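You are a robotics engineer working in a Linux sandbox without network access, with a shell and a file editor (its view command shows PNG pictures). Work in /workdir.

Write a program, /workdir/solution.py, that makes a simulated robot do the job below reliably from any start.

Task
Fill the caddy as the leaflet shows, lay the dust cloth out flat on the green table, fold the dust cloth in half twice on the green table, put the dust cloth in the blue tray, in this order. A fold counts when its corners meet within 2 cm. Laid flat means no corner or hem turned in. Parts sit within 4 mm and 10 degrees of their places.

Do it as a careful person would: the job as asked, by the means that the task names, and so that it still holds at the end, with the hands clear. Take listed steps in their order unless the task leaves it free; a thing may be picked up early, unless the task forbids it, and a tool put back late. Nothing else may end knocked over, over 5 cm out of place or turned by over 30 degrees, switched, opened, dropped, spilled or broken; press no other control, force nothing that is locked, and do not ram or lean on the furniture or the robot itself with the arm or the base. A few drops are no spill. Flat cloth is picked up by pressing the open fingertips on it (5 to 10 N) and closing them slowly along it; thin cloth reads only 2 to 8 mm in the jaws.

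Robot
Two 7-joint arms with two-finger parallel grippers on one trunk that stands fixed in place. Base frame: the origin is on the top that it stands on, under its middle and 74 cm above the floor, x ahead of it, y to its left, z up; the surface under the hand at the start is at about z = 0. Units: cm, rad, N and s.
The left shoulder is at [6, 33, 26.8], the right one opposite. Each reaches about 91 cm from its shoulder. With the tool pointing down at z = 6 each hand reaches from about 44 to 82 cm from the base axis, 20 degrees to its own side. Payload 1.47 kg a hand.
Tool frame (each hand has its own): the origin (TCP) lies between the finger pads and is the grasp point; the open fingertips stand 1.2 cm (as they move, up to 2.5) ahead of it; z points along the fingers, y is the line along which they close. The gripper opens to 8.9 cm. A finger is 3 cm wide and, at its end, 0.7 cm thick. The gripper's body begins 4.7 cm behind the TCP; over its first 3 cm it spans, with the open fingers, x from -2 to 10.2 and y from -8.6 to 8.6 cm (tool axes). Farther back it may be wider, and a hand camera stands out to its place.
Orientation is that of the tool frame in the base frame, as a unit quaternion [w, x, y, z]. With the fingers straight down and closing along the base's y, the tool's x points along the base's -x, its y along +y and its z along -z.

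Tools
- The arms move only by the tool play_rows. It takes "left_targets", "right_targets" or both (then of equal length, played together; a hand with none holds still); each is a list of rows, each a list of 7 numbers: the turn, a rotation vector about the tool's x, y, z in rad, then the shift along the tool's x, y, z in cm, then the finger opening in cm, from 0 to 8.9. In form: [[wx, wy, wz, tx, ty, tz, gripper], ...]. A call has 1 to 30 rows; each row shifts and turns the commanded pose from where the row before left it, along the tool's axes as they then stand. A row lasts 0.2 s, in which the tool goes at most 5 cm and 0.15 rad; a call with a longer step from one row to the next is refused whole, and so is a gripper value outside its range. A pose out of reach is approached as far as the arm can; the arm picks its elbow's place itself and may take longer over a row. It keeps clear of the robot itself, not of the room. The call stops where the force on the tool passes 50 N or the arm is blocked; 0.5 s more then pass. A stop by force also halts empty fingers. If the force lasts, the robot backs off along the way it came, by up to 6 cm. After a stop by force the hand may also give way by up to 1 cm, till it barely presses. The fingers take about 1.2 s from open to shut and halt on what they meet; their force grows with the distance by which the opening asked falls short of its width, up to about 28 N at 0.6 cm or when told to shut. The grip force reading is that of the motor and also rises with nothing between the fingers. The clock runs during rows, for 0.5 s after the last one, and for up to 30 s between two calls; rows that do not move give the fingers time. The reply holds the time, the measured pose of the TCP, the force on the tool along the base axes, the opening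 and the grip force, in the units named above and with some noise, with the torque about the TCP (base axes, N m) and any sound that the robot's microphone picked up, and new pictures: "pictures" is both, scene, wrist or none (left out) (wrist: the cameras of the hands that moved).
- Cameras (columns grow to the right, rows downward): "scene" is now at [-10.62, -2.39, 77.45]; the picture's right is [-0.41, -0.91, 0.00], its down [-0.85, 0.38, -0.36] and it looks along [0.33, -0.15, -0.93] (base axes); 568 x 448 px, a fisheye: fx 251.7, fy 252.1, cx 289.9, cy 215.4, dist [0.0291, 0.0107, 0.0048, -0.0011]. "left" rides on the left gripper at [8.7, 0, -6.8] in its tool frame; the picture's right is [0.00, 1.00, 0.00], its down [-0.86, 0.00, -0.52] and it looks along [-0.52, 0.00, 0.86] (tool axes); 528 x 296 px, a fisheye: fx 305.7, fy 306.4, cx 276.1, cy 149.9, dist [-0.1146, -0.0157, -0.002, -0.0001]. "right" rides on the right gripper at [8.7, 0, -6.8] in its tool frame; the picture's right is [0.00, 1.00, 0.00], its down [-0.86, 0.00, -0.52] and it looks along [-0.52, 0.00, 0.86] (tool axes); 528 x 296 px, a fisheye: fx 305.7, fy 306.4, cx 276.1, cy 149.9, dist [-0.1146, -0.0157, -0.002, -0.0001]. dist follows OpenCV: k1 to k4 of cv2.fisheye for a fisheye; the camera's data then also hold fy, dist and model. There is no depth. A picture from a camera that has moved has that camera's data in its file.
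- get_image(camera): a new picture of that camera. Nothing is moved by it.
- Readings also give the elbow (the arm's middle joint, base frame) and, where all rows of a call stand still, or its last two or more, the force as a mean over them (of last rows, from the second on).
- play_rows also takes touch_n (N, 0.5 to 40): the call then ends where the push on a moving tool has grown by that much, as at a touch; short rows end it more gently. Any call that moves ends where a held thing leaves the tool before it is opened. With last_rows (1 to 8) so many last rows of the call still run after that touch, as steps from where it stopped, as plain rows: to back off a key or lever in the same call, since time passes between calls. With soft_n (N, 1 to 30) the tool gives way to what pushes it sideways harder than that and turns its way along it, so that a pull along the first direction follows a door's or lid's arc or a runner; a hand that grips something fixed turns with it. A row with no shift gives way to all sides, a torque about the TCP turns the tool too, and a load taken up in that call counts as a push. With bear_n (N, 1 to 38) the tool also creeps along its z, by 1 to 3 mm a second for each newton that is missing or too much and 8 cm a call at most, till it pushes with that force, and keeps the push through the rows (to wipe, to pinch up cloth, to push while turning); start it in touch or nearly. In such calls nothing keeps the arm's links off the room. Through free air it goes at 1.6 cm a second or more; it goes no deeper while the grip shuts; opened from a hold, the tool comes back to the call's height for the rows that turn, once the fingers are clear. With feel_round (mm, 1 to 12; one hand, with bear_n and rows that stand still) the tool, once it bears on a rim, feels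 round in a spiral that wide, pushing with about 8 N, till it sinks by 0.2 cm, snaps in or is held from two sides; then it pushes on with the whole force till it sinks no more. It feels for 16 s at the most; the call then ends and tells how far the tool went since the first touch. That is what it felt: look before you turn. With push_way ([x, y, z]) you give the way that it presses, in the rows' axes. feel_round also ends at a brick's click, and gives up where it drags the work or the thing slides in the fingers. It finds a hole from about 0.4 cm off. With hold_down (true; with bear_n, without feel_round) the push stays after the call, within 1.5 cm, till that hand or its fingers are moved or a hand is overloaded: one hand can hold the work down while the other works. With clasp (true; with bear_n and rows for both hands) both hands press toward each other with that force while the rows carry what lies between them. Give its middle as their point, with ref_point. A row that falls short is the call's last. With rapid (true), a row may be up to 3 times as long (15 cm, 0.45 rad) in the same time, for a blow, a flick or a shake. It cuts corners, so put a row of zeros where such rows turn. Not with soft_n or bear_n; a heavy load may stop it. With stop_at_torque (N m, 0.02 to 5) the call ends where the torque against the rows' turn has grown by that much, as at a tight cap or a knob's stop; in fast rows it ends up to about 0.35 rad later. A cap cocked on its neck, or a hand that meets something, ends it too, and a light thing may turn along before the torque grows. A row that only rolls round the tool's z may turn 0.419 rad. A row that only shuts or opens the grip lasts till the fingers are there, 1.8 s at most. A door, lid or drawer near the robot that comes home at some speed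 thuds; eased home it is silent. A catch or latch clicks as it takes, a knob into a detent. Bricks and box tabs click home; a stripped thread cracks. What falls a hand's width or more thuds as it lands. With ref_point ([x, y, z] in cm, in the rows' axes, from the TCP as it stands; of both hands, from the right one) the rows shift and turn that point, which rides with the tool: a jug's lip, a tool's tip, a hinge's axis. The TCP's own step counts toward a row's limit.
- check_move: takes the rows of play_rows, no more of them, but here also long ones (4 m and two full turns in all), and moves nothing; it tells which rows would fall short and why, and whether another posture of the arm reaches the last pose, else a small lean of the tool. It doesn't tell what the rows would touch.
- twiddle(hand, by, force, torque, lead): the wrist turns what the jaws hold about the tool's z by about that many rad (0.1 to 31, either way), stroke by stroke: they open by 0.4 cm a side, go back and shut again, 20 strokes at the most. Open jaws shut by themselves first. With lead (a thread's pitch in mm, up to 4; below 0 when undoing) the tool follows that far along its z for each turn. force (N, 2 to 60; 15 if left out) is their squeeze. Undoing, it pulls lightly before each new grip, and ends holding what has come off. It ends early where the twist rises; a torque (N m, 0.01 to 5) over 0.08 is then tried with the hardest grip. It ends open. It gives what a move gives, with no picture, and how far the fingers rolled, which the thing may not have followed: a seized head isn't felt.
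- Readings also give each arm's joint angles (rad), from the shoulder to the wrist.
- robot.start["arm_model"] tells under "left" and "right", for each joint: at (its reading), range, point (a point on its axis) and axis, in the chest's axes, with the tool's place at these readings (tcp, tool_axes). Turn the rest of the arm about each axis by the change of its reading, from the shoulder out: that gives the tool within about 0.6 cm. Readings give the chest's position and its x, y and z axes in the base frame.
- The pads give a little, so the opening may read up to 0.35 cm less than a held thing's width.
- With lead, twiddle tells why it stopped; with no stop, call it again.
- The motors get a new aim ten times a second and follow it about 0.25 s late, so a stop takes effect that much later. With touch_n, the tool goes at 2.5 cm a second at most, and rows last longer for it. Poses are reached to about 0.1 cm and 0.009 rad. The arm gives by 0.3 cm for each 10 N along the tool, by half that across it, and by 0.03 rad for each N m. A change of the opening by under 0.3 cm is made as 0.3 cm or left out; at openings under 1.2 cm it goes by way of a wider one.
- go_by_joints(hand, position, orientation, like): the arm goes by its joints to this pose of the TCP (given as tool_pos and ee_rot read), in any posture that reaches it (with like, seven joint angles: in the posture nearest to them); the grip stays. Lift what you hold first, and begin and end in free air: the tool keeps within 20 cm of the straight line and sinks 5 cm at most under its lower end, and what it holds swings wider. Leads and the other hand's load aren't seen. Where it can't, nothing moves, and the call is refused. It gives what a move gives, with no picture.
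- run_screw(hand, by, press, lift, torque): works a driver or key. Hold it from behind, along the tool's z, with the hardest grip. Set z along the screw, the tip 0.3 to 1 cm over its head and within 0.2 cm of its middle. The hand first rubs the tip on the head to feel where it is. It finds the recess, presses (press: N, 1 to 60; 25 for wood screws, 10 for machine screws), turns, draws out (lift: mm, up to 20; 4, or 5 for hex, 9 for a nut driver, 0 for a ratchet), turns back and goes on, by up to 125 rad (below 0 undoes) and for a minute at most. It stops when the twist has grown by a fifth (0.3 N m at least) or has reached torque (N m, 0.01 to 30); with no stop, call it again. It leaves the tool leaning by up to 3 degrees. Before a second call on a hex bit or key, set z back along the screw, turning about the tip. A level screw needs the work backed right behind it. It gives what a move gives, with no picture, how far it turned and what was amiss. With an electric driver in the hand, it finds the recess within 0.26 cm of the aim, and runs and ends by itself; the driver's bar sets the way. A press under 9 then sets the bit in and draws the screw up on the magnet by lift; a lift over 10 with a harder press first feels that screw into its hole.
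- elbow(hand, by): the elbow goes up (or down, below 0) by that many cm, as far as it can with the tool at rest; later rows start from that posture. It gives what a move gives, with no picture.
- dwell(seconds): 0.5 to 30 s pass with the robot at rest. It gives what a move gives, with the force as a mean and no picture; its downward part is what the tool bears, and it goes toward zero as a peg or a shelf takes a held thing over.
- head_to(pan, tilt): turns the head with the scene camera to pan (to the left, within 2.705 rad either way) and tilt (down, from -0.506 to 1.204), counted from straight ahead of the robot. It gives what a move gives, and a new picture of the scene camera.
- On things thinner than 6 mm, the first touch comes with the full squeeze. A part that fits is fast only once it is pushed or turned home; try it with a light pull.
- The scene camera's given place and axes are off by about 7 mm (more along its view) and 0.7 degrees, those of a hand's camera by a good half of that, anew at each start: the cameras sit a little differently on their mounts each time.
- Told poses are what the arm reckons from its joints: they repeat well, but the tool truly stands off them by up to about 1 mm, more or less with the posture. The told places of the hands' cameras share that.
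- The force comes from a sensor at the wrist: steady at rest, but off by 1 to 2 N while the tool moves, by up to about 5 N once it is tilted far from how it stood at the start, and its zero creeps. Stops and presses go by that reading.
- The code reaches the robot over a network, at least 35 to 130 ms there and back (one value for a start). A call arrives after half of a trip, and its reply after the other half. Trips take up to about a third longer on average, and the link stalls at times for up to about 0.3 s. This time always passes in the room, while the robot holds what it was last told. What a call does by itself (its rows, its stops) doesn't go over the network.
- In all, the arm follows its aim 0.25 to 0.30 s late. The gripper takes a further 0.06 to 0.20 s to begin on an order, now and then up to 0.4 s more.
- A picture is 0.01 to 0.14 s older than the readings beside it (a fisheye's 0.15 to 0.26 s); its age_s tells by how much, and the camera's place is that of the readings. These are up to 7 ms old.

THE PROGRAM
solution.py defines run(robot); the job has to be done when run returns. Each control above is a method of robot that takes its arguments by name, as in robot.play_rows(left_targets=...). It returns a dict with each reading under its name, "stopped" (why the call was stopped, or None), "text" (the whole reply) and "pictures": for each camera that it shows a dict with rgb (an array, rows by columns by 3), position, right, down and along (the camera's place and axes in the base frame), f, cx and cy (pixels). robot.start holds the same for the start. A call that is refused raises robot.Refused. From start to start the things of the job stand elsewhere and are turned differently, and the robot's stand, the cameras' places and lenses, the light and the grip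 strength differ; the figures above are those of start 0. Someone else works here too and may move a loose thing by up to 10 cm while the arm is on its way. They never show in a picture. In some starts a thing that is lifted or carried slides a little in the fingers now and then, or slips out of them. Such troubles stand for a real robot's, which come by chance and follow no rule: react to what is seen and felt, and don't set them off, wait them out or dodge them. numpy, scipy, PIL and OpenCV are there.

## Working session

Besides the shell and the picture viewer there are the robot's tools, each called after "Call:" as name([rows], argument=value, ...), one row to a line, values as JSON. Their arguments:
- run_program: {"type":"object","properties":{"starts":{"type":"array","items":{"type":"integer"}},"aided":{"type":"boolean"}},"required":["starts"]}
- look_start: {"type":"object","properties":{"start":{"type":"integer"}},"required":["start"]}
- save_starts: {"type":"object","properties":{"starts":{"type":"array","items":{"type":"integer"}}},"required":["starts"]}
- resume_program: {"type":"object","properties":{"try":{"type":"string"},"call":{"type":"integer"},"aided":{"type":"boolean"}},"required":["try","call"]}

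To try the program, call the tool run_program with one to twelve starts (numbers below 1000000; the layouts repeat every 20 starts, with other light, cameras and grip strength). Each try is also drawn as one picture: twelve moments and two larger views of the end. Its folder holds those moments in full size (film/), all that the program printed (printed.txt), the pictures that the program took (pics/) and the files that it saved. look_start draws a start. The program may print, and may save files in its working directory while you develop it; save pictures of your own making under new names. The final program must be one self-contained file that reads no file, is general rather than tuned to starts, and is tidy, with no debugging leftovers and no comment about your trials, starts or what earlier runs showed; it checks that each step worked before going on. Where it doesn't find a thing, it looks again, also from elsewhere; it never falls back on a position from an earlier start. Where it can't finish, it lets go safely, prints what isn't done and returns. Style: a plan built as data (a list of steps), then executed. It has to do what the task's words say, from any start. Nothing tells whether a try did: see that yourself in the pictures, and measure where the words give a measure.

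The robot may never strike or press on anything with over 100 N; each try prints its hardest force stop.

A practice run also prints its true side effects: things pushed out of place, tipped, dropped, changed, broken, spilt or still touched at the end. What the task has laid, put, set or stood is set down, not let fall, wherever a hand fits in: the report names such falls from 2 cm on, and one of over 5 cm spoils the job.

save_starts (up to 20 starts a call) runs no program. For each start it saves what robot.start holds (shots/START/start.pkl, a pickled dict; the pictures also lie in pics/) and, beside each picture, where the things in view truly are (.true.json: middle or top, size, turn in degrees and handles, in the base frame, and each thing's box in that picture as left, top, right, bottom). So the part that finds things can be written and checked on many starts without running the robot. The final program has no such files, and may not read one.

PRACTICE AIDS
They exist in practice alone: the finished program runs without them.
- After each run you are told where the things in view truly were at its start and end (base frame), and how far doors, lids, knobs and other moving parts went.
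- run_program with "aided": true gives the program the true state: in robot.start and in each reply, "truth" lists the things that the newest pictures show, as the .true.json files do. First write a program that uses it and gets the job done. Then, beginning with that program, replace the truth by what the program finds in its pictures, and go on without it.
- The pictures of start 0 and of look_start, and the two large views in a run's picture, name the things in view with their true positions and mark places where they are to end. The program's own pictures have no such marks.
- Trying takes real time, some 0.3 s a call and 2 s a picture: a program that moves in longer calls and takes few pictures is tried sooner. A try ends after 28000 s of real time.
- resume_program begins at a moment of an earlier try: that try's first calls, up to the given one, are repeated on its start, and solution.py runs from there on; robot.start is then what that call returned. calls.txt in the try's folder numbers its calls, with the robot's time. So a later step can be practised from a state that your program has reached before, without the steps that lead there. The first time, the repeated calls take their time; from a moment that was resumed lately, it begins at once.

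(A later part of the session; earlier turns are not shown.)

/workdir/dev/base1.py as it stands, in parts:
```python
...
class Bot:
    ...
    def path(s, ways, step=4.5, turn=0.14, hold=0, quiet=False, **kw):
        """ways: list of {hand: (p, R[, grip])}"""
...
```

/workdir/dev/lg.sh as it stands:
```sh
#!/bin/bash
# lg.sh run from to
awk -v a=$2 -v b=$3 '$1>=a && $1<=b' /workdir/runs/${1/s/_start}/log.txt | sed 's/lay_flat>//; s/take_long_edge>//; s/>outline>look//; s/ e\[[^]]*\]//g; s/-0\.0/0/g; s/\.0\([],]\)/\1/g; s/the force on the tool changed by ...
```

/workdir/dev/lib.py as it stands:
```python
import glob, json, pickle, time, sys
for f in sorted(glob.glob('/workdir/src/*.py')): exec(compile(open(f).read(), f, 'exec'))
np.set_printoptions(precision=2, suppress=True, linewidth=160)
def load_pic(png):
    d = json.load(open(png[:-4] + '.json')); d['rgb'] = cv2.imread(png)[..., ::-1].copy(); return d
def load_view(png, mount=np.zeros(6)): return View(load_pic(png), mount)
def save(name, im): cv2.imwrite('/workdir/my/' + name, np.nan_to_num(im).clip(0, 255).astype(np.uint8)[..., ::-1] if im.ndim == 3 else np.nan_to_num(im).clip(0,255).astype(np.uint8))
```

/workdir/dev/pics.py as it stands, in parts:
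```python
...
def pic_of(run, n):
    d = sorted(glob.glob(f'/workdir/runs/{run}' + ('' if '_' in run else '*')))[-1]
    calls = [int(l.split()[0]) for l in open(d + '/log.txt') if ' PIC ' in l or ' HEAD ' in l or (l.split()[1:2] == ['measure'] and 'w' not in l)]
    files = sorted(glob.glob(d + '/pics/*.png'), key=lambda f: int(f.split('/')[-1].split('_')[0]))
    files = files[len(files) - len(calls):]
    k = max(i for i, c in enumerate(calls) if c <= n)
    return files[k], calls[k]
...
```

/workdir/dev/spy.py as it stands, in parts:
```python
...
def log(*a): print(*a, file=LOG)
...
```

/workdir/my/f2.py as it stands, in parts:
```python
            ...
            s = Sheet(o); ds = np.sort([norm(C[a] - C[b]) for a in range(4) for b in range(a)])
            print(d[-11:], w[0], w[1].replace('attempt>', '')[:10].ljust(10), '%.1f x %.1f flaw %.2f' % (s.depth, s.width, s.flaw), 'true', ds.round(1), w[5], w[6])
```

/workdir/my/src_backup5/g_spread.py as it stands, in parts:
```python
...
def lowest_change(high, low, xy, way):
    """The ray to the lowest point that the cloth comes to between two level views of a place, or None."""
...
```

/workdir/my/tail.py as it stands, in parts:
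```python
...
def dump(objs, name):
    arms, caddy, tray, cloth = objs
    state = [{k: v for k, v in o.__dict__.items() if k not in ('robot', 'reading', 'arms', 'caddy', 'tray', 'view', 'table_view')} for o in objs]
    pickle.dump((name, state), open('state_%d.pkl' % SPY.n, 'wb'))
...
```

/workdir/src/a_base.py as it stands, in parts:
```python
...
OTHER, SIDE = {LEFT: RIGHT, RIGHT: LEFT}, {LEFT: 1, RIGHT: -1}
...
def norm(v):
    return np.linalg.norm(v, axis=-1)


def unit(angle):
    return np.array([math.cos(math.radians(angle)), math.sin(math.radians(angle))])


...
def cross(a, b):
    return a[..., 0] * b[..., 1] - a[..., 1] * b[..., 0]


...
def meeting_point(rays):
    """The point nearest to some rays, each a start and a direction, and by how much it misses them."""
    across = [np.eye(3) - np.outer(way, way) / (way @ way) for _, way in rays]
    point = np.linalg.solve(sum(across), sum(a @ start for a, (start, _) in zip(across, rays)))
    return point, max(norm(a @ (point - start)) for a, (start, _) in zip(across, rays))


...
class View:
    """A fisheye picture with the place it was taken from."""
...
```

```bash
cd /workdir; dev/lg.sh 061s86 240 345 215 | grep -v mind_elbows | sed 's/attempt>//; s/ F\[[^]]*\]//g' | cut -c1-190
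```

```text
240 stretch t448 l[40,6.7,34.6,269.8,0.1,-0.1] w0.2 r[40,-21.3,34.2,134.8,0.2,-0.2] w0.23 
241 stretch t452 l[39.9,14.2,34.5,270.2,0.2,-0.2] w0.2 r[39.9,-28.7,34.6,134.8,0.1,0] w0.23  TOUCH 
242 lay_inward t455 l[54.6,13.7,11.6,270.3,-0.2,0] w0.2 r[54.7,-28.2,11.5,135.3,-0.3,0] w0.23 
243 lay_inward t460 l[18.8,13.8,3.2,258.2,-0.2,0.4] w0.2 r[19.5,-28,3.1,134.8,-18.6,-6.6] w0.23 
244 lay_inward>let_go>fingers t462 l[18.8,13.8,3.2,258.2,-0.3,0.8] w5.56 r[19.5,-28,3.1,134.9,-18.4,-6.6] w5.63 
245 lay_inward>let_go t463 l[18.7,13.8,14.1,258.2,-0.2,0.6] w5.56 r[19.6,-28,13.9,134.9,-18.2,-6.5] w5.6 
246 is_flat>aside t466 r[30.1,-48,32,154.8,-0.3,-0.3] w5.6 
248 is_flat>from_above t471 l[27.9,-7.3,47,179.9,21.2,0] w8.87 
249 is_flat>from_above>cells>look PIC left [[15.5,-32.5,0.3],[45.4,-31.4,0.1],[42.4,14.1,0.1],[13.5,11.1,0.1]] 0.97 2.6
250 lay_outward>aside t475 l[30,42,30,194.8,-0.1,-0.1] w8.87 r[30,-47.9,32,155.2,0.2,0.2] w5.6 
251 lay_outward>overview>cells>look PIC scene [[15.5,-32.5,0.3],[45.4,-31.4,0.1],[42.4,14.1,0.1],[13.5,11.1,0.1]] 0.97 2.6
252 lay_outward>overview>cells>look PIC scene [[15.5,-32.5,0.3],[45.4,-31.4,0.1],[42.4,14.1,0.1],[13.5,11.1,0.1]] 0.97 2.6
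254 lay_outward>pinch_tip>look_at_tip t479 l[40.2,11.1,13,135.2,0.1,-0.1] w5.56 
255 lay_outward>pinch_tip>look_at_tip>cells>look PIC left [[15.5,-32.5,0.3],[45.4,-31.4,0.1],[42.4,14.1,0.1],[13.5,11.1,0.1]] 0.97 2.6
256 lay_outward>pinch_tip>squeeze t481 l[39.9,11.2,6.5,140.7,-0.3,0.2] w5.56 
257 lay_outward>pinch_tip>squeeze t483 l[40,11.2,3.2,140.6,0.2,-0.2] w5.56 
258 lay_outward>pinch_tip>squeeze t492 l[40.2,11.2,2.6,141.2,0.4,-0.5] w0.0 
259 lay_outward>pinch_tip>let_go>fingers t494 l[40.2,11.2,2.6,141.2,0.4,-0.5] w5.6 
260 lay_outward>pinch_tip>let_go t495 l[40,11.1,13.6,141.2,0.4,-0.5] w5.6 
261 lay_outward>pinch_tip>look_at_tip t496 l[40,11.2,13,140.7,-0.2,0.2] w5.6 
262 lay_outward>pinch_tip>look_at_tip>cells>look PIC left [[15.4,-31.4,0.3],[46,-30.2,0.1],[42.8,14.6,0.1],[12.6,12.4,0.1]] 0.99 0.9
263 lay_outward>pinch_tip>squeeze t498 l[40.4,11.8,6.5,141.2,-0.2,0.2] w5.6 
264 lay_outward>pinch_tip>squeeze t500 l[40.3,11.6,3.1,141.1,0,0.1] w5.6 
265 lay_outward>pinch_tip>squeeze t504 l[40.4,11.6,2.6,141.1,0.3,-0.1] w0.0 
266 lay_outward>pinch_tip>let_go>fingers t506 l[40.4,11.6,2.6,141.1,0.3,-0.1] w5.6 
267 lay_outward>pinch_tip>let_go t507 l[40.4,11.6,13.6,141.1,0.4,-0.2] w5.6 
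268 lay_outward>pinch_tip>look_at_tip t509 l[40.3,11.6,13.1,141.1,-0.1,-0.1] w5.6 
269 lay_outward>pinch_tip>look_at_tip>cells>look PIC left [[15.5,-31.1,0.3],[46,-30.1,0.1],[43.5,14.8,0.1],[13,12.8,0.1]] 0.98 0.9
270 lay_outward>pinch_tip>squeeze t510 l[40.9,11.9,6.5,140.8,-0.2,0.2] w5.6 
271 lay_outward>pinch_tip>squeeze t512 l[41,11.9,3.2,140.5,-0.1,0.1] w5.6 
272 lay_outward>pinch_tip>squeeze t521 l[41,11.8,2.6,140.5,0.3,-0.1] w0.0 
273 lay_outward>pinch_tip>let_go>fingers t523 l[41.1,11.8,2.6,140.6,0.2,-0.1] w5.56 
274 lay_outward>pinch_tip>let_go t524 l[41,11.8,13.8,140.5,0.3,-0.1] w5.56 
275 lay_outward>overview>cells>look PIC scene [[15.6,-30.3,0.3],[46.2,-29.7,0.1],[44.3,15,0.1],[13.7,13.4,0.1]] 0.98 1.0
276 lay_outward>pinch_tip>look_at_tip t526 l[41.9,12,13,135.1,-0.3,0.1] w5.56 
277 lay_outward>pinch_tip>look_at_tip>cells>look PIC left [[15.6,-30.3,0.3],[46.2,-29.7,0.1],[44.3,15,0.1],[13.7,13.4,0.1]] 0.98 1.0
278 lay_outward>pinch_tip>squeeze t527 l[41.7,12.2,6.5,136.6,-0.2,0.2] w5.56 
279 lay_outward>pinch_tip>squeeze t529 l[41.6,12.2,3.2,136.5,0.3,0.1] w5.56 
280 lay_outward>pinch_tip>squeeze t538 l[41.8,12.1,2.6,136.6,0.6,-0.1] w0.0 
281 lay_outward>pinch_tip>let_go>fingers t540 l[41.8,12.1,2.6,136.6,0.4,-0.2] w5.6 
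282 lay_outward>pinch_tip>let_go t542 l[41.6,12.2,13.7,136.6,0.6,-0.3] w5.6 
283 lay_outward>pinch_tip>look_at_tip t543 l[41.7,12.2,13,136.3,-0.3,0.2] w5.6 
284 lay_outward>pinch_tip>look_at_tip>cells>look PIC left [[15.7,-29.8,0.3],[46.2,-29.6,0.1],[44.6,15.4,0.1],[14.3,14,0.1]] 0.98 1.1
285 lay_outward>pinch_tip>squeeze t544 l[42.1,12.5,6.5,138.3,-0.3,0] w5.6 
286 lay_outward>pinch_tip>squeeze t546 l[42,12.6,3.2,138.3,-0.1,-0.1] w5.6 
287 lay_outward>pinch_tip>squeeze t555 l[42.2,12.5,2.6,137.8,0.4,0.1] w0.0 
288 lay_outward>pinch_tip>let_go>fingers t557 l[42.2,12.4,2.6,137.9,0.3,0.1] w5.56 
289 lay_outward>pinch_tip>let_go t559 l[42.1,12.6,13.8,138.1,0.1,0] w5.56 
290 lay_outward>pinch_tip>look_at_tip t560 l[42,12.5,13,138.1,0,0.1] w5.56 
291 lay_outward>pinch_tip>look_at_tip>cells>look PIC left [[15.9,-29.1,0.3],[46.4,-29.2,0.1],[45.2,15.8,0.1],[14.8,14.6,0.1]] 0.98 1.2
292 lay_outward>pinch_tip>squeeze t561 l[42.7,12.8,6.6,141.2,0,0.1] w5.56 
293 lay_outward>pinch_tip>squeeze t563 l[42.6,12.8,3.1,141.2,0.1,-0.4] w5.56 
294 lay_outward>pinch_tip>squeeze t572 l[42.8,12.7,2.6,141.4,0.4,-0.4] w0.04 
295 lay_outward>pinch_tip>let_go>fingers t574 l[42.8,12.7,2.6,141.4,0.4,-0.3] w5.6 
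296 lay_outward>pinch_tip>let_go t575 l[42.7,12.7,13.7,141.4,0.1,-0.4] w5.6 
297 make_room>set_down>fingers t576 l[42.8,12.7,13.6,141.4,-0.2,-0.4] w5.6 r[30,-47.9,32,155.2,0.2,0.2] w5.6 
298 make_room>set_down>let_go>fingers t577 l[42.8,12.7,13.6,141.4,-0.2,-0.4] w5.6 
299 make_room>set_down>let_go t578 l[42.8,12.8,14,141.3,-0.2,-0.4] w5.6 
300 make_room>set_down>aside t581 l[30,42,30,194.9,0.4,-0.2] w5.6 
301 make_room>set_down>let_go>fingers t582 r[30,-47.9,32,155.2,0.2,0.2] w5.6 
302 make_room>set_down>let_go t582 r[30,-47.9,32,155.2,0.2,0.2] w5.6 
303 make_room>set_down>aside t584 r[30,-48.1,32.1,154.7,0.3,0.2] w5.6 
304 make_room>locate>rise t584 l[30,41.9,30,194.9,0,0.2] w5.6 
305 make_room>locate t586 l[27.9,38.8,38.1,180,22.3,0.1] w5.6 
306 make_room>locate>look PIC left [[15.9,-29.1,0.3],[46.4,-29.2,0.1],[45.4,15.9,0.1],[15,14.9,0.1]] 0.99 1.1
307 make_room>aside t589 l[30,42,29.9,194.9,-0.2,-0.3] w5.6 
308 make_room>overview>cells>look PIC scene [[15.9,-29.1,0.3],[46.4,-29.2,0.1],[45.4,15.9,0.1],[15,14.9,0.1]] 0.99 1.1
309 make_room>slide_aside>slide>locate>rise t590 l[30,42,30,194.9,-0.1,-0.1] w5.6 
310 make_room>slide_aside>slide>locate t592 l[27.9,38.7,38,180.1,22.3,-0.1] w5.6 
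311 make_room>slide_aside>slide>locate>look PIC left [[15.9,-29.1,0.3],[46.4,-29.2,0.1],[45.4,15.9,0.1],[15,14.9,0.1]] 0.99 1.1
312 make_room>aside t594 l[30,42,29.9,194.9,-0.5,-0.1] w5.6 
313 take_up>overview>cells>look PIC scene [[15.9,-29.1,0.3],[46.4,-29.2,0.1],[45.4,15.9,0.1],[15,14.9,0.1]] 0.99 1.1
314 take_up>aside t596 l[30,42,30,194.8,0.1,0] w5.6 
315 take_up>from_above t599 r[31.6,-6.9,29.8,179.9,20.7,-0.4] w8.87 
316 take_up>from_above>cells>look PIC right [[15.9,-29.1,0.3],[46.4,-29.2,0.1],[45.4,15.9,0.1],[15,14.9,0.1]] 0.99 1.1
317 take_up>fingers t601 r[31.7,-6.9,29.8,180,20.9,-0.2] w5.6 
319 take_up>squeeze t604 r[30.5,-6.7,6.5,140,-0.2,-0.2] w5.6 
320 take_up>squeeze t607 r[30.5,-6.6,3.2,140,0,-0.1] w5.6 
321 take_up>squeeze t611 r[30.7,-6.4,2.6,140.2,0.1,0.3] w0.2 
322 catch_lowest t613 r[30.4,-6.6,29.6,140.2,-0.1,0.1] w0.2 
323 catch_lowest t618 r[32,-8.8,63.5,292.5,40.9,37.3] w0.2 
324 catch_lowest>find_lowest t622 l[46.7,5.4,22.9,225.4,-36.6,-36.7] w8.87 
325 catch_lowest>find_lowest>look PIC left [[40.8,-7.5,39.4],[29.3,-6.7,37.4],[31.2,-4.1,37.7],[40.7,-12.1,40.1]] 0.14 62.9
326 catch_lowest>find_lowest t624 r[32,-8.9,56.6,292.4,40.8,36.9] w0.2 
327 catch_lowest>find_lowest>look PIC left [[41,-7.5,32.5],[29.3,-6.7,30.5],[31.3,-4.2,30.8],[40.6,-12.1,33.2]] 0.15 56.0
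328 catch_lowest>find_lowest t628 l[32.1,10.6,23,274.8,4.7,-52] w8.87 
329 catch_lowest>find_lowest>look PIC left [[40.8,-7.5,32.5],[29.2,-6.7,30.5],[31.2,-4.1,30.8],[40.6,-12.1,33.2]] 0.15 56.0
330 catch_lowest>find_lowest t630 r[32,-8.8,63.4,292.2,40.8,37.5] w0.2 
331 catch_lowest>find_lowest>look PIC left [[40.8,-7.3,39.3],[29.2,-6.5,37.3],[31.2,-4,37.6],[40.5,-12,40]] 0.15 62.8
332 catch_lowest t632 r[32.2,-8.8,63.5,258.3,40.2,37.5] w0.2 
333 catch_lowest>find_lowest t635 l[46.4,5.4,22.9,225.5,-36.8,-36.7] w8.87 
334 catch_lowest>find_lowest>look PIC left [[41.2,-5.9,39.1],[29,-4.7,38.8],[31.5,-2.3,37.8],[39.1,-12.2,38.8]] 0.14 63.7
335 catch_lowest>find_lowest t638 r[32.2,-8.8,56.5,258,40.6,37.2] w0.2 
336 catch_lowest>find_lowest>look PIC left [[41.2,-6,32.1],[28.9,-4.7,31.7],[31.5,-2.4,30.8],[39.2,-12.3,31.8]] 0.14 56.6
337 catch_lowest>find_lowest t641 l[32.2,10.6,23,274.7,4.6,-52.1] w8.87 
338 catch_lowest>find_lowest>look PIC left [[41.2,-6,32.1],[29,-4.6,31.7],[31.5,-2.3,30.8],[39.1,-12.3,31.8]] 0.14 56.6
339 catch_lowest>find_lowest t644 r[32.3,-8.8,63.5,258.2,39.9,37.4] w0.2 
340 catch_lowest>find_lowest>look PIC left [[41.3,-5.9,39.1],[29,-4.7,38.7],[31.7,-2.4,37.8],[39.1,-12.3,38.8]] 0.14 63.6
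341 catch_lowest t646 r[32.1,-8.8,63.4,322.8,40.7,37.6] w0.2 
343 catch_lowest>find_lowest t651 l[46.4,5.4,23,225,-37,-36.5] w8.87 
344 catch_lowest>find_lowest>look PIC left [[41.1,-5.6,39.6],[29.9,-7.9,36.4],[31.6,-5.5,37.8],[41,-11,41]] 0.13 63.0
345 catch_lowest>find_lowest t653 r[32,-8.9,56.4,323.1,40.4,37.9] w0.2 
```

```bash
cd /workdir; python3 dev/pics.py 0.75 4 061s86:249,253,255,262,274,310,314,324,326,329,331,340
```

```text
(no output)
```

View /workdir/my/a.png

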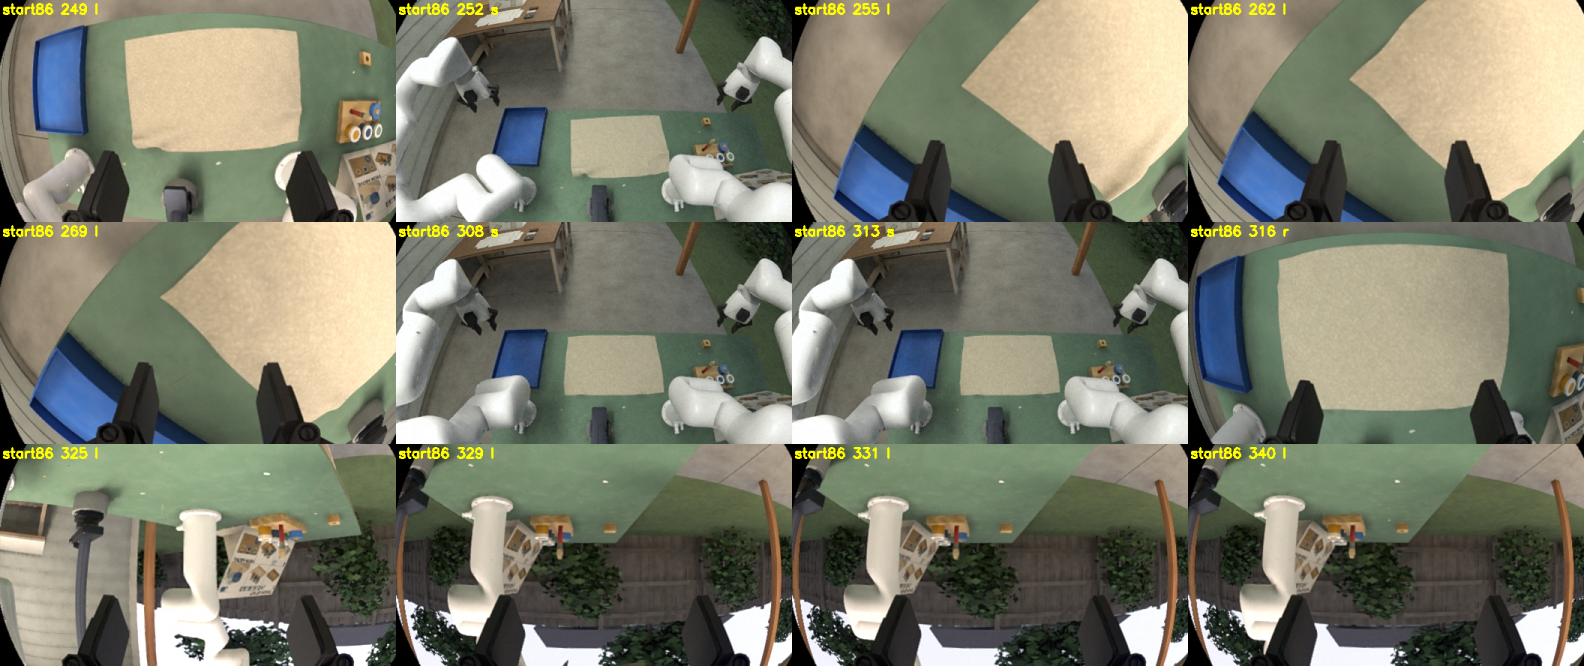

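```bash
cd /workdir; grep -E "pinch_tip>squeeze" runs/061_start86/log.txt | grep -v mind | sed 's/attempt>lay_flat>//; s/ e\[[^]]*\]//g' | cut -c1-200 | awk 'NR%3!=1'; echo; grep -hE "lay_outward>pinch_tip>squeeze" runs/061_start8[147]/log.txt runs/061_start90/log.txt | grep -v mind | sed 's/attempt>lay_flat>//; s/ e\[[^]]*\]//g' | cut -c1-200 | awk 'NR%3!=1'; sed -n 258p runs/061_start86/calls.txt | cut -c1-600
```

```text
141 take_long_edge>take_up>pinch_tip>squeeze t231 r[28.8,-22.4,3.2,241.6,0.2,-0.0] F[0.0,-0.3,0.7] w5.6 
142 take_long_edge>take_up>pinch_tip>squeeze t235 r[28.8,-22.3,3.1,242.0,0.2,0.1] F[0.2,-0.5,7.2] w0.76 
200 take_long_edge>change_over>pinch_tip>squeeze t354 r[28.6,-17.1,3.3,104.5,0.2,0.0] F[0.0,-0.1,-0.9] w5.6 
201 take_long_edge>change_over>pinch_tip>squeeze t363 r[28.7,-17.0,2.6,104.1,0.4,-0.0] F[-1.3,-0.1,6.4] w0.23 
238 take_long_edge>change_over>pinch_tip>squeeze t440 r[25.8,-21.1,3.2,111.4,-0.0,0.2] F[-0.4,-0.3,-1.5] w5.56 
239 take_long_edge>change_over>pinch_tip>squeeze t444 r[26.0,-21.0,2.6,111.5,0.0,0.3] F[-1.0,-0.7,6.0] w0.23 
257 lay_outward>pinch_tip>squeeze t483 l[40.0,11.2,3.2,140.6,0.2,-0.2] F[0.2,0.0,0.8] w5.56 
258 lay_outward>pinch_tip>squeeze t492 l[40.2,11.2,2.6,141.2,0.4,-0.5] F[0.4,-0.1,6.1] w0.0 
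264 lay_outward>pinch_tip>squeeze t500 l[40.3,11.6,3.1,141.1,0.0,0.1] F[0.2,0.1,1.1] w5.6 
265 lay_outward>pinch_tip>squeeze t504 l[40.4,11.6,2.6,141.1,0.3,-0.1] F[0.0,-0.1,4.4] w0.0 
271 lay_outward>pinch_tip>squeeze t512 l[41.0,11.9,3.2,140.5,-0.1,0.1] F[0.2,-0.1,1.1] w5.6 
272 lay_outward>pinch_tip>squeeze t521 l[41.0,11.8,2.6,140.5,0.3,-0.1] F[-0.1,0.0,6.0] w0.0 
279 lay_outward>pinch_tip>squeeze t529 l[41.6,12.2,3.2,136.5,0.3,0.1] F[0.5,-0.3,1.2] w5.56 
280 lay_outward>pinch_tip>squeeze t538 l[41.8,12.1,2.6,136.6,0.6,-0.1] F[0.2,0.5,6.0] w0.0 
286 lay_outward>pinch_tip>squeeze t546 l[42.0,12.6,3.2,138.3,-0.1,-0.1] F[0.6,-0.3,1.0] w5.6 
287 lay_outward>pinch_tip>squeeze t555 l[42.2,12.5,2.6,137.8,0.4,0.1] F[-0.1,-0.3,6.2] w0.0 
293 lay_outward>pinch_tip>squeeze t563 l[42.6,12.8,3.1,141.2,0.1,-0.4] F[0.9,-0.3,1.0] w5.56 
294 lay_outward>pinch_tip>squeeze t572 l[42.8,12.7,2.6,141.4,0.4,-0.4] F[0.9,-0.2,5.9] w0.04 

235 lay_outward>pinch_tip>squeeze t435 l[49.0,9.4,3.1,139.9,0.1,-0.4] F[0.0,-0.1,0.2] w5.56 
236 lay_outward>pinch_tip>squeeze t444 l[49.2,9.3,2.6,139.9,0.1,-0.5] F[-0.2,0.2,6.3] w0.24 
241 lay_outward>pinch_tip>squeeze t450 r[48.5,-28.6,3.3,221.7,0.3,-0.1] F[0.1,0.1,0.1] w5.56 
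242 lay_outward>pinch_tip>squeeze t459 r[48.6,-28.6,2.6,221.7,0.6,-0.2] F[-0.6,1.3,6.4] w0.24 
219 lay_outward>pinch_tip>squeeze t412 l[47.3,10.9,3.2,140.8,-0.0,-0.1] F[-0.8,0.3,-0.4] w5.56 
220 lay_outward>pinch_tip>squeeze t420 l[47.5,10.8,2.6,141.4,0.6,-0.3] F[-0.9,0.4,6.5] w0.24 
225 lay_outward>pinch_tip>squeeze t427 r[49.3,-27.1,3.2,225.8,0.1,0.3] F[-0.1,0.0,0.2] w5.56 
226 lay_outward>pinch_tip>squeeze t437 r[49.5,-27.0,2.6,226.2,0.4,0.0] F[-0.6,0.7,6.4] w0.32 
212 lay_outward>pinch_tip>squeeze t380 l[46.0,14.0,3.2,140.7,-0.0,-0.1] F[0.5,-0.1,-0.3] w5.55 
213 lay_outward>pinch_tip>squeeze t388 l[46.2,13.9,2.6,140.6,0.1,-0.1] F[0.3,0.3,6.2] w0.24 
218 lay_outward>pinch_tip>squeeze t395 r[48.3,-24.3,3.2,224.5,0.1,0.0] F[-0.2,-0.3,0.4] w5.6 
219 lay_outward>pinch_tip>squeeze t403 r[48.5,-24.0,2.6,225.0,0.1,0.4] F[-1.3,2.8,6.6] w0.36 
212 lay_outward>pinch_tip>squeeze t393 l[45.6,19.3,3.2,149.4,-0.3,-0.1] F[0.2,-0.3,0.4] w5.62 
213 lay_outward>pinch_tip>squeeze t402 l[45.8,19.3,2.6,149.3,0.2,-0.4] F[-0.0,0.2,6.5] w0.23 
218 lay_outward>pinch_tip>squeeze t408 r[50.4,-18.7,3.3,228.2,0.2,0.2] F[-0.1,0.5,0.2] w5.66 
219 lay_outward>pinch_tip>squeeze t417 r[50.6,-18.5,2.6,228.1,0.5,0.2] F[-0.6,1.7,6.3] w0.23 
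258 491.5 s play_rows
```

```bash
cd /workdir; grep -h "pinch_tip" runs/05[0-9]*/res.txt runs/061*/res.txt | awk '{print $4,$5}' | sort | uniq -c; for d in runs/05[0-9]* runs/061*; do grep -E "pinch_tip>squeeze" $d/log.txt 2>/dev/null | grep -v mind | grep -E " w0\.[0-9]+ | w[12]\." | awk -v d=${d##*/} '{w=$0; sub(/.* w/,"",w); sub(/ .*/,"",w); s=s " " (index($2,"outward")?"o":(index($2,"change")?"c":"t")) substr($4,1,1) w} END{if(s)print d, s}'; done
```

```text
      1 Trouble('stopped in
      3 left False
     41 left True
     10 right False
    118 right True
050_start0  tr0.43
050_start18  tr0.37
050_start2  tr0.31
050_start3  tr0.84
050_start7  tr0.43
050_start9  tr0.44
051_start0  tr0.33 tl0.13 tr0.4 tr0.23 ol0.23 or0.23
051_start18  tr0.23 tl0.0 tl0.23
051_start3  tr0.44 tl0.0 tl0.28
051_start6  tr0.04 tr0.72 tr0.36
051_start7  tr0.24 tr0.19 ol0.24 or0.29 ol0.24 or0.24 ol0.24 or0.24 tr0.24 tl0.0 tl0.0
051_start9  tr0.2 tr0.2 tr0.41 tl0.27
052_start11  tr0.29 cr0.12 cl0.0 cl0.24 tr0.36 cl0.24
052_start14  tr0.28 cl0.25 tl0.35 cl0.25 ol0.25 or0.0 or0.07 or0.25
052_start16  tr0.24 cr0.24 ol0.19 or0.57 tr0.32 cr0.32 ol0.27 or0.0 or0.0 or0.32 ol0.32 or0.24 ol0.32 or0.11
052_start3  tr0.28 cr0.24 tr0.24 cr0.24 ol0.24 or0.24
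052_start6  tr0.08 tr0.56 cr0.2 tr0.36 cl0.28
052_start9  tr1.39 cr0.24 ol0.24 or0.27 tr0.27 cr0.24 ol0.54 or0.31
053_start21  tr0.76 cr0.23 ol0.27 or0.23
053_start24  tr0.23 cr0.13 cr0.23 tr0.23 cr0.23 ol0.21 or0.23 tr0.88
053_start25  tr0.35 cr0.26 cr0.19 cr0.26 tr0.29 cr0.26 ol0.32 tr0.29 cr0.19 cr0.26 ol0.32
053_start26  tr0.63 tr0.15 tr0.12 tr0.27 cr0.27 ol0.15 ol0.24 tr0.36 cr0.0 cr0.27 ol0.0 ol0.24
053_start28  tr0.28 cr0.0 cr0.24 ol0.24 or0.28 tr0.32 tr0.76 cr0.24 ol0.24 or0.24
053_start36  tr0.37 cr0.24 ol0.14 ol0.24 or0.24 tr0.41 tr0.0 tr0.17 tr0.31
058_start33  tr0.27 cr0.24 ol0.24 or0.24 cr0.24 cr0.24 ol0.24 or0.24
058_start40  tr1.45 cr0.21 ol0.23 or0.27
058_start42  tr0.32 cr0.23 ol0.23 or0.23
058_start49  tr0.32 cr0.0 cr0.68 ol0.25 or0.25
058_start76  tr0.28 cr0.23 ol0.16 ol0.23 or0.23
061_start81  tr0.24 cr0.0 cr0.24 ol0.24 or0.24
061_start84  tr0.32 cr0.24 ol0.24 or0.32
061_start86  tr0.76 cr0.23 cr0.23 ol0.0 ol0.0 ol0.0 ol0.0 ol0.0 ol0.04
061_start87  tr0.36 cr0.24 ol0.24 or0.36
061_start90  tr0.55 cr0.2 ol0.23 or0.23
061_start96  tr0.33 cr0.22
```

```bash
cd /workdir; cat > my/f4.py <<'E'
import glob, re, numpy as np, sys
rows = []
for d in sorted(glob.glob('/workdir/runs/0[56]*')):
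    try: L = [l for l in open(d + '/log.txt').read().split('\n') if 'mind_elbows' not in l]
    except Exception: continue
    C = None
    for i, l in enumerate(L):
        w = l.split()
        if len(w) > 4 and w[2] == 'PIC' and w[4].startswith('[['): C = np.array(eval(w[4]))
        if len(w) > 4 and 'pinch_tip>squeeze' in w[1] and 'take_up' not in w[1] and C is not None:
            m = re.findall(r'([lr])\[([^\]]*)\] F\[([^\]]*)\] w([\d.]+)', l)
            if m and float(m[0][3]) < 2.4:
                p = np.array(eval(m[0][1])); pre = re.findall(r'([lr])\[([^\]]*)\] F\[([^\]]*)\] w([\d.]+)', L[i - 1])[0]
                q = np.array(eval(pre[1]))
                c = C[np.argmin(np.linalg.norm(C[:, :2] - q[:2], axis=1))]; v = c[:2] - q[:2]
                a = np.radians(p[3] + 90); u = np.array([np.cos(a), np.sin(a)]); u *= np.sign(u @ v)
                rows.append((float(m[0][3]), d[-11:], 'o' if 'outward' in w[1] else 'c', m[0][0], 'pre %5.1f' % eval(pre[2])[2], 'end %4.1f' % eval(m[0][2])[2], 'inset %.1f side %4.1f' % (u @ v, np.cross(u, v)), 'lean %4.1f' % (p[4:] @ u), 'cz', c[2], 'z', p[2], 'dt', int(w[2][1:]) - int(L[i-1].split()[2][1:])))
for r in sorted(rows):
    if r[0] < 0.195 or len(sys.argv) > 1: print(*r)
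ok = [r for r in rows if r[0] >= 0.195]
print(len(ok), 'ok: pre', np.percentile([float(r[4].split()[1]) for r in ok], [5, 25, 50, 75, 95]), 'inset', np.percentile([float(r[6].split()[1]) for r in ok], [5, 25, 50, 75, 95]), 'lean', np.percentile([float(r[7].split()[1]) for r in ok], [5, 25, 50, 75, 95]), 'end', np.percentile([float(r[5].split()[1]) for r in ok], [5, 25, 50, 75, 95]))
E
python3 my/f4.py 2>/dev/null
```

```text
0.0 /051_start3 c l pre   0.1 end  6.0 inset 3.8 side -0.1 lean -0.3 cz 0.1 z 2.6 dt 10
0.0 /051_start7 c l pre   0.0 end  6.3 inset 3.5 side -0.5 lean -0.1 cz 0.4 z 2.6 dt 9
0.0 /051_start7 c l pre   0.0 end  6.4 inset 3.8 side -0.1 lean -0.4 cz 0.3 z 2.6 dt 9
0.0 051_start18 c l pre  -0.1 end  6.3 inset 3.8 side  0.1 lean -0.5 cz 0.1 z 2.6 dt 9
0.0 052_start11 c l pre   0.3 end  6.2 inset 3.7 side  0.3 lean -0.4 cz 0.1 z 2.6 dt 8
0.0 052_start14 o r pre   0.1 end  6.5 inset 3.7 side  0.0 lean  0.0 cz 0.1 z 2.6 dt 8
0.0 052_start16 o r pre   0.1 end  6.4 inset 3.7 side -0.3 lean  0.7 cz 0.1 z 2.6 dt 9
0.0 052_start16 o r pre   0.2 end  6.2 inset 3.8 side -0.1 lean -0.2 cz 0.2 z 2.6 dt 8
0.0 053_start26 c r pre   0.4 end  6.4 inset 3.7 side -0.1 lean  0.1 cz 0.1 z 2.6 dt 8
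0.0 053_start26 o l pre   0.1 end  6.5 inset 3.6 side -0.0 lean  0.2 cz 0.1 z 2.6 dt 9
0.0 053_start28 c r pre  -0.3 end  6.4 inset 3.8 side -0.0 lean -0.6 cz 0.1 z 2.6 dt 9
0.0 058_start49 c r pre   0.7 end  6.5 inset 3.8 side -0.1 lean -0.2 cz 0.1 z 2.6 dt 10
0.0 061_start81 c r pre   0.3 end  6.3 inset 3.6 side  0.1 lean -0.1 cz 0.1 z 2.6 dt 9
0.0 061_start86 o l pre   0.8 end  6.1 inset 3.8 side -0.1 lean -0.1 cz 0.1 z 2.6 dt 9
0.0 061_start86 o l pre   1.0 end  6.2 inset 3.8 side -0.0 lean  0.3 cz 0.1 z 2.6 dt 9
0.0 061_start86 o l pre   1.1 end  4.4 inset 3.9 side -0.1 lean  0.1 cz 0.1 z 2.6 dt 4
0.0 061_start86 o l pre   1.1 end  6.0 inset 3.8 side -0.1 lean  0.1 cz 0.1 z 2.6 dt 9
0.0 061_start86 o l pre   1.2 end  6.0 inset 3.9 side -0.0 lean  0.3 cz 0.1 z 2.6 dt 9
0.04 061_start86 o l pre   1.0 end  5.9 inset 4.0 side -0.2 lean -0.1 cz 0.1 z 2.6 dt 9
0.07 052_start14 o r pre   0.1 end  6.6 inset 3.7 side  0.1 lean -0.1 cz 0.1 z 2.6 dt 9
0.11 052_start16 o r pre   0.1 end  6.3 inset 3.7 side -0.2 lean  0.2 cz 0.1 z 2.6 dt 9
0.12 052_start11 c r pre   0.4 end  5.7 inset 3.8 side -0.2 lean -0.4 cz 0.1 z 2.6 dt 4
0.13 /051_start0 c l pre   0.3 end  5.5 inset 3.6 side -0.0 lean -0.1 cz 0.1 z 2.6 dt 4
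0.13 053_start24 c r pre   0.4 end  6.4 inset 3.8 side -0.2 lean -0.3 cz 0.1 z 2.7 dt 9
0.14 053_start36 o l pre   0.8 end  6.5 inset 3.6 side  0.0 lean  0.0 cz 0.1 z 2.6 dt 9
0.15 053_start26 o l pre   0.2 end  6.5 inset 3.7 side  0.1 lean  0.3 cz 0.1 z 2.6 dt 9
0.16 058_start76 o l pre   0.0 end  6.6 inset 3.6 side -0.1 lean -0.0 cz 0.1 z 2.6 dt 9
0.19 /051_start7 c r pre   0.4 end  6.1 inset 3.7 side -0.3 lean  0.1 cz 0.1 z 2.6 dt 4
0.19 052_start16 o l pre   0.1 end  5.6 inset 3.7 side -0.2 lean  0.0 cz 0.4 z 2.6 dt 5
0.19 053_start25 c r pre   0.2 end  5.9 inset 3.7 side -0.1 lean -0.0 cz 0.2 z 2.6 dt 5
0.19 053_start25 c r pre   0.4 end  6.5 inset 3.8 side -0.3 lean -0.4 cz 0.1 z 2.6 dt 9
99 ok: pre [-0.6  -0.2   0.1   0.3   0.51] inset [3.5 3.7 3.7 3.8 3.9] lean [-0.5  -0.3   0.    0.15  0.3 ] end [5.6 5.9 6.3 6.5 6.6]
```

```bash
cd /workdir; cat > my/f5.py <<'E'
exec(open('/workdir/dev/lib.py').read())
sys.path.insert(0, '/workdir/dev'); import pics as P
import os
cases = []
for d in sorted(sum([glob.glob('/workdir/runs/' + a + '*') for a in sys.argv[1:]], [])):
    st = sorted(glob.glob(d + '/state_*.pkl'), key=lambda f: int(f.split('_')[-1][:-4]))
    if not st: continue
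    _, S = pickle.load(open(st[-1], 'rb'))
    L = [l.split() for l in open(d + '/log.txt')]
    pics = [w for w in L if len(w) > 3 and w[2] == 'PIC' and 'find_lowest' in w[1]]
    holds = {}
    for k in range(0, len(pics) - 3, 4):
        four = pics[k:k + 4]; hand = four[0][3]
        views = [load_view(P.pic_of(os.path.basename(d), int(w[0]))[0], S[0]['mount'][hand]) for w in four]
        C = [np.array(eval(w[4])) for w in four if len(w) > 4 and w[4].startswith('[[')]
        low = [c[np.argmin(c[:, 2])] for c in C]; low = min(low, key=lambda q: q[2]) if low else None
        v = views[2]; way2 = 180 + SIDE[hand] * 95
        cases.append((d[-11:], four[0][0], hand, views, low, S[2]['far_edge']))
pickle.dump([(a, b, c, [dict(v.__dict__, rgb=v.rgb.astype(np.uint8)) for v in vs], l, e) for a, b, c, vs, l, e in cases], open('/workdir/my/low.pkl', 'wb'))
print(len(cases))
E
python3 my/f5.py 053 058 061; cat > my/f6.py <<'E'
exec(open('/workdir/dev/lib.py').read())
def mk(d):
    v = View.__new__(View); v.__dict__.update(d); v.rgb = v.rgb.astype(np.float32); return v
def cases():
    for a, b, hand, vs, low, edge in pickle.load(open('/workdir/my/low.pkl', 'rb')):
        vs = [mk(v) for v in vs]
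        ways = (180 + SIDE[hand] * 45, 180 + SIDE[hand] * 95)
        plumb = meeting_point([(v.told_place * (1, 1, 0), np.append(unit(w), 0)) for v, w in zip((vs[0], vs[2]), ways)])[0][:2]
        yield a, b, hand, vs, low, ways, plumb
if __name__ == '__main__':
  for a, b, hand, vs, low, ways, plumb in cases():
    rays = [lowest_change(vs[0], vs[1], plumb, ways[0]), lowest_change(vs[3], vs[2], plumb, ways[1])]
    desc = ['   None    ' if r is None else '%5.1f %5.1f' % ((r[0] + r[1])[2], ((r[0] + r[1])[:2] - plumb) @ unit(w + 90)) for r, w in zip(rays, ways)]
    tip, miss = meeting_point(rays) if all(rays) else (None, 9)
    good = tip is not None and miss < 1.2 and low is not None and norm(tip - low) < 2.5
    if not good: print(a, b, hand[0], *desc, '|', None if tip is None else tip.round(1), '%.1f' % miss, 'true', low)
E
python3 my/f6.py
```

```text
135
053_start24 156 l   3.6   2.5   9.8   8.0 | [46.   0.4 10. ] 1.3 true [46.6  1.2  8.9]
053_start24 165 l   6.8   6.3  14.2  -1.8 | [ 39.3 -12.9   8.4] 4.1 true [47.  -2.9  9.7]
053_start26 195 l  23.5   6.1  23.1   2.4 | [37.5 -5.9 23.8] 0.0 true [33.6 -8.2 24.5]
053_start26 204 l  11.9   6.5  12.8  -0.7 | [ 34.4 -11.6   9.5] 0.1 true [30.2 -6.6 10.9]
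053_start26 217 l  15.0   6.9  15.6   1.0 | [36.4 -9.1 14.1] 0.0 true [33.2 -5.5 14.5]
053_start26 372 r  18.4  -2.8  14.6  -1.3 | [35.9  1.4 16.3] 2.1 true [35.9  8.4 12.6]
053_start36 309 l    None        None     | None 9.0 true [37.7  7.1 29.9]
053_start36 318 l  25.2  -1.8    None     | None 9.0 true [40.8  7.  31.4]
053_start36 327 l  26.2   1.2    None     | None 9.0 true [36.6  4.5 28. ]
053_start36 336 l  25.1   0.1    None     | None 9.0 true [39.9  7.  30.4]
053_start36 345 l    None        None     | None 9.0 true [38.1  5.8 28.7]
053_start36 354 l  24.9   1.2    None     | None 9.0 true [42.6  5.8 31.6]
053_start36 435 r  24.5   0.3  26.1   0.8 | [38.4  0.2 25.3] 0.8 true [44.9 -1.9 31.7]
053_start36 444 r  14.7  -0.9  14.5   4.1 | [34.8  5.9 13.2] 0.1 true [44.7 -1.3 17.7]
053_start36 497 r  25.6  -6.4  25.0  -2.7 | [43.   5.6 25.9] 0.0 true [35.2  4.  32.2]
053_start36 506 r  11.6  -3.9  12.1   0.6 | [39.1  6.4 10.2] 0.0 true [33.7  0.6 16.9]
053_start36 559 r  23.7   3.9  25.8  -1.5 | [39.8 -5.4 24. ] 0.8 true [35.6  1.3 35.9]
053_start36 568 r  16.6  -5.1  15.7   2.0 | [37.3 11.3 14.7] 0.7 true [34.8 -0.8 22.6]
053_start36 590 l  26.3   1.7  27.2   1.9 | [41.1 -0.3 26.7] 0.6 true [42.3 -6.9 28.7]
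058_start33 419 l  24.5  -4.2  24.7  -3.7 | [35.3 -4.9 24.4] 0.1 true [35.5 -2.1 23.9]
058_start49 262 r  13.2   3.8   8.7   4.8 | [34.4 -9.3 11.2] 1.5 true [34.6 -9.6  9.1]
058_start49 271 r  13.8   4.2   8.1   7.5 | [32.  -8.3 10.8] 1.9 true [ 32.1 -10.    8.7]
058_start49 280 r  20.5  -6.9  10.2  -0.6 | [42.2 -6.  15.3] 6.0 true [39.5 -9.8 10.1]
061_start81 167 r  12.6   1.2  16.2   5.3 | [33.9 -4.9 13.5] 2.4 true [33.4 -3.6  9.1]
061_start81 176 r  11.8   0.8  13.4   6.1 | [32.5 -2.5 10.8] 1.5 true [33.2 -2.4  8.1]
061_start86 146 l   1.5   5.2   8.8   6.2 | [40.6 -6.2  7.2] 1.7 true [39.6 -7.6  3.6]
061_start86 155 l   0.3   3.2   1.6   5.3 | [38.7 -5.8  2.8] 0.6 true [38.1 -3.3  3.3]
061_start86 213 r  13.1  -0.2  11.1   1.7 | [32.2 -5.8 11.6] 0.9 true [32.9 -2.9  9.7]
061_start86 325 l  24.4   1.7    None     | None 9.0 true [29.3 -6.7 30.5]
061_start86 334 l  25.8   1.7    None     | None 9.0 true [31.5 -2.4 30.8]
061_start86 344 l  27.0  -2.2    None     | None 9.0 true [30.  -7.9 29.3]
061_start86 353 l  26.6   1.2    None     | None 9.0 true [31.1 -3.8 30.5]
061_start86 362 l  25.2   1.3    None     | None 9.0 true [29.1 -6.9 29.9]
061_start86 371 l  25.7   0.8    None     | None 9.0 true [ 32.6 -14.8  30.5]
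061_start86 407 l  26.4   1.2    None     | None 9.0 true [36.2 -1.1 35.3]
061_start86 416 l  25.6  -1.5    None     | None 9.0 true [37.2 -0.6 36.5]
061_start86 425 l  25.0   1.4    None     | None 9.0 true [37.7 -4.3 34.1]
061_start86 434 l  25.9   0.9    None     | None 9.0 true [36.8 -1.1 35.6]
061_start86 443 l  26.1   1.6    None     | None 9.0 true [37.5 -3.1 34.6]
061_start86 452 l  25.5   0.4    None     | None 9.0 true [38.1 -0.6 36.9]
061_start87 168 r  12.8   0.0  14.5  -0.5 | [39.6 -5.3 13.8] 0.8 true [41.3  4.3 12.8]
061_start87 342 l  24.8   0.8    None     | None 9.0 true [43.3 -3.7 55.7]
061_start87 351 l  24.9  -1.0    None     | None 9.0 true [43.3 -5.4 54.1]
061_start87 360 l  24.4   0.8    None     | None 9.0 true [42.7 -2.1 55.8]
061_start87 369 l    None        None     | None 9.0 true [43.6 -4.3 54.9]
061_start87 378 l  24.6   0.7  27.2   0.3 | [39.4 -5.  25.9] 1.3 true [43.2 -2.7 39.5]
061_start87 387 l  25.1   0.2    None     | None 9.0 true [42.3 -7.5 37.1]
061_start87 424 l  24.3   1.0    None     | None 9.0 true [33.6 -1.2 31. ]
061_start87 433 l  24.5   1.2    None     | None 9.0 true [36.5  5.8 33. ]
061_start87 443 l  25.1  -0.3    None     | None 9.0 true [36.8 -7.9 30.3]
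061_start87 452 l    None        None     | None 9.0 true [33.3  3.  32.1]
061_start87 461 l  13.8   6.1  14.7  -4.2 | [ 33.6 -24.   10.2] 0.6 true [34.4 -4.8 14.5]
061_start87 470 l  13.2   3.1  14.0   4.8 | [43.7 -3.8 14.2] 0.1 true [40.1  6.7 17.5]
061_start87 522 l  25.7   7.6  26.1   0.2 | [ 40.3 -17.2  27.9] 0.6 true [33.6 -9.2 32.3]
061_start87 531 l  13.1   4.3  12.8  -2.5 | [ 36.5 -15.3  10.3] 0.3 true [34.2 -5.2 14.9]
061_start87 562 r  11.1  -6.2  14.2  -2.6 | [42.9  0.6 11.9] 1.1 true [43.2 -0.9  9.8]
061_start90 147 l   4.7   1.7   8.9   5.5 | [44.3  1.8  8.9] 1.0 true [46.5  3.6  9.2]
```

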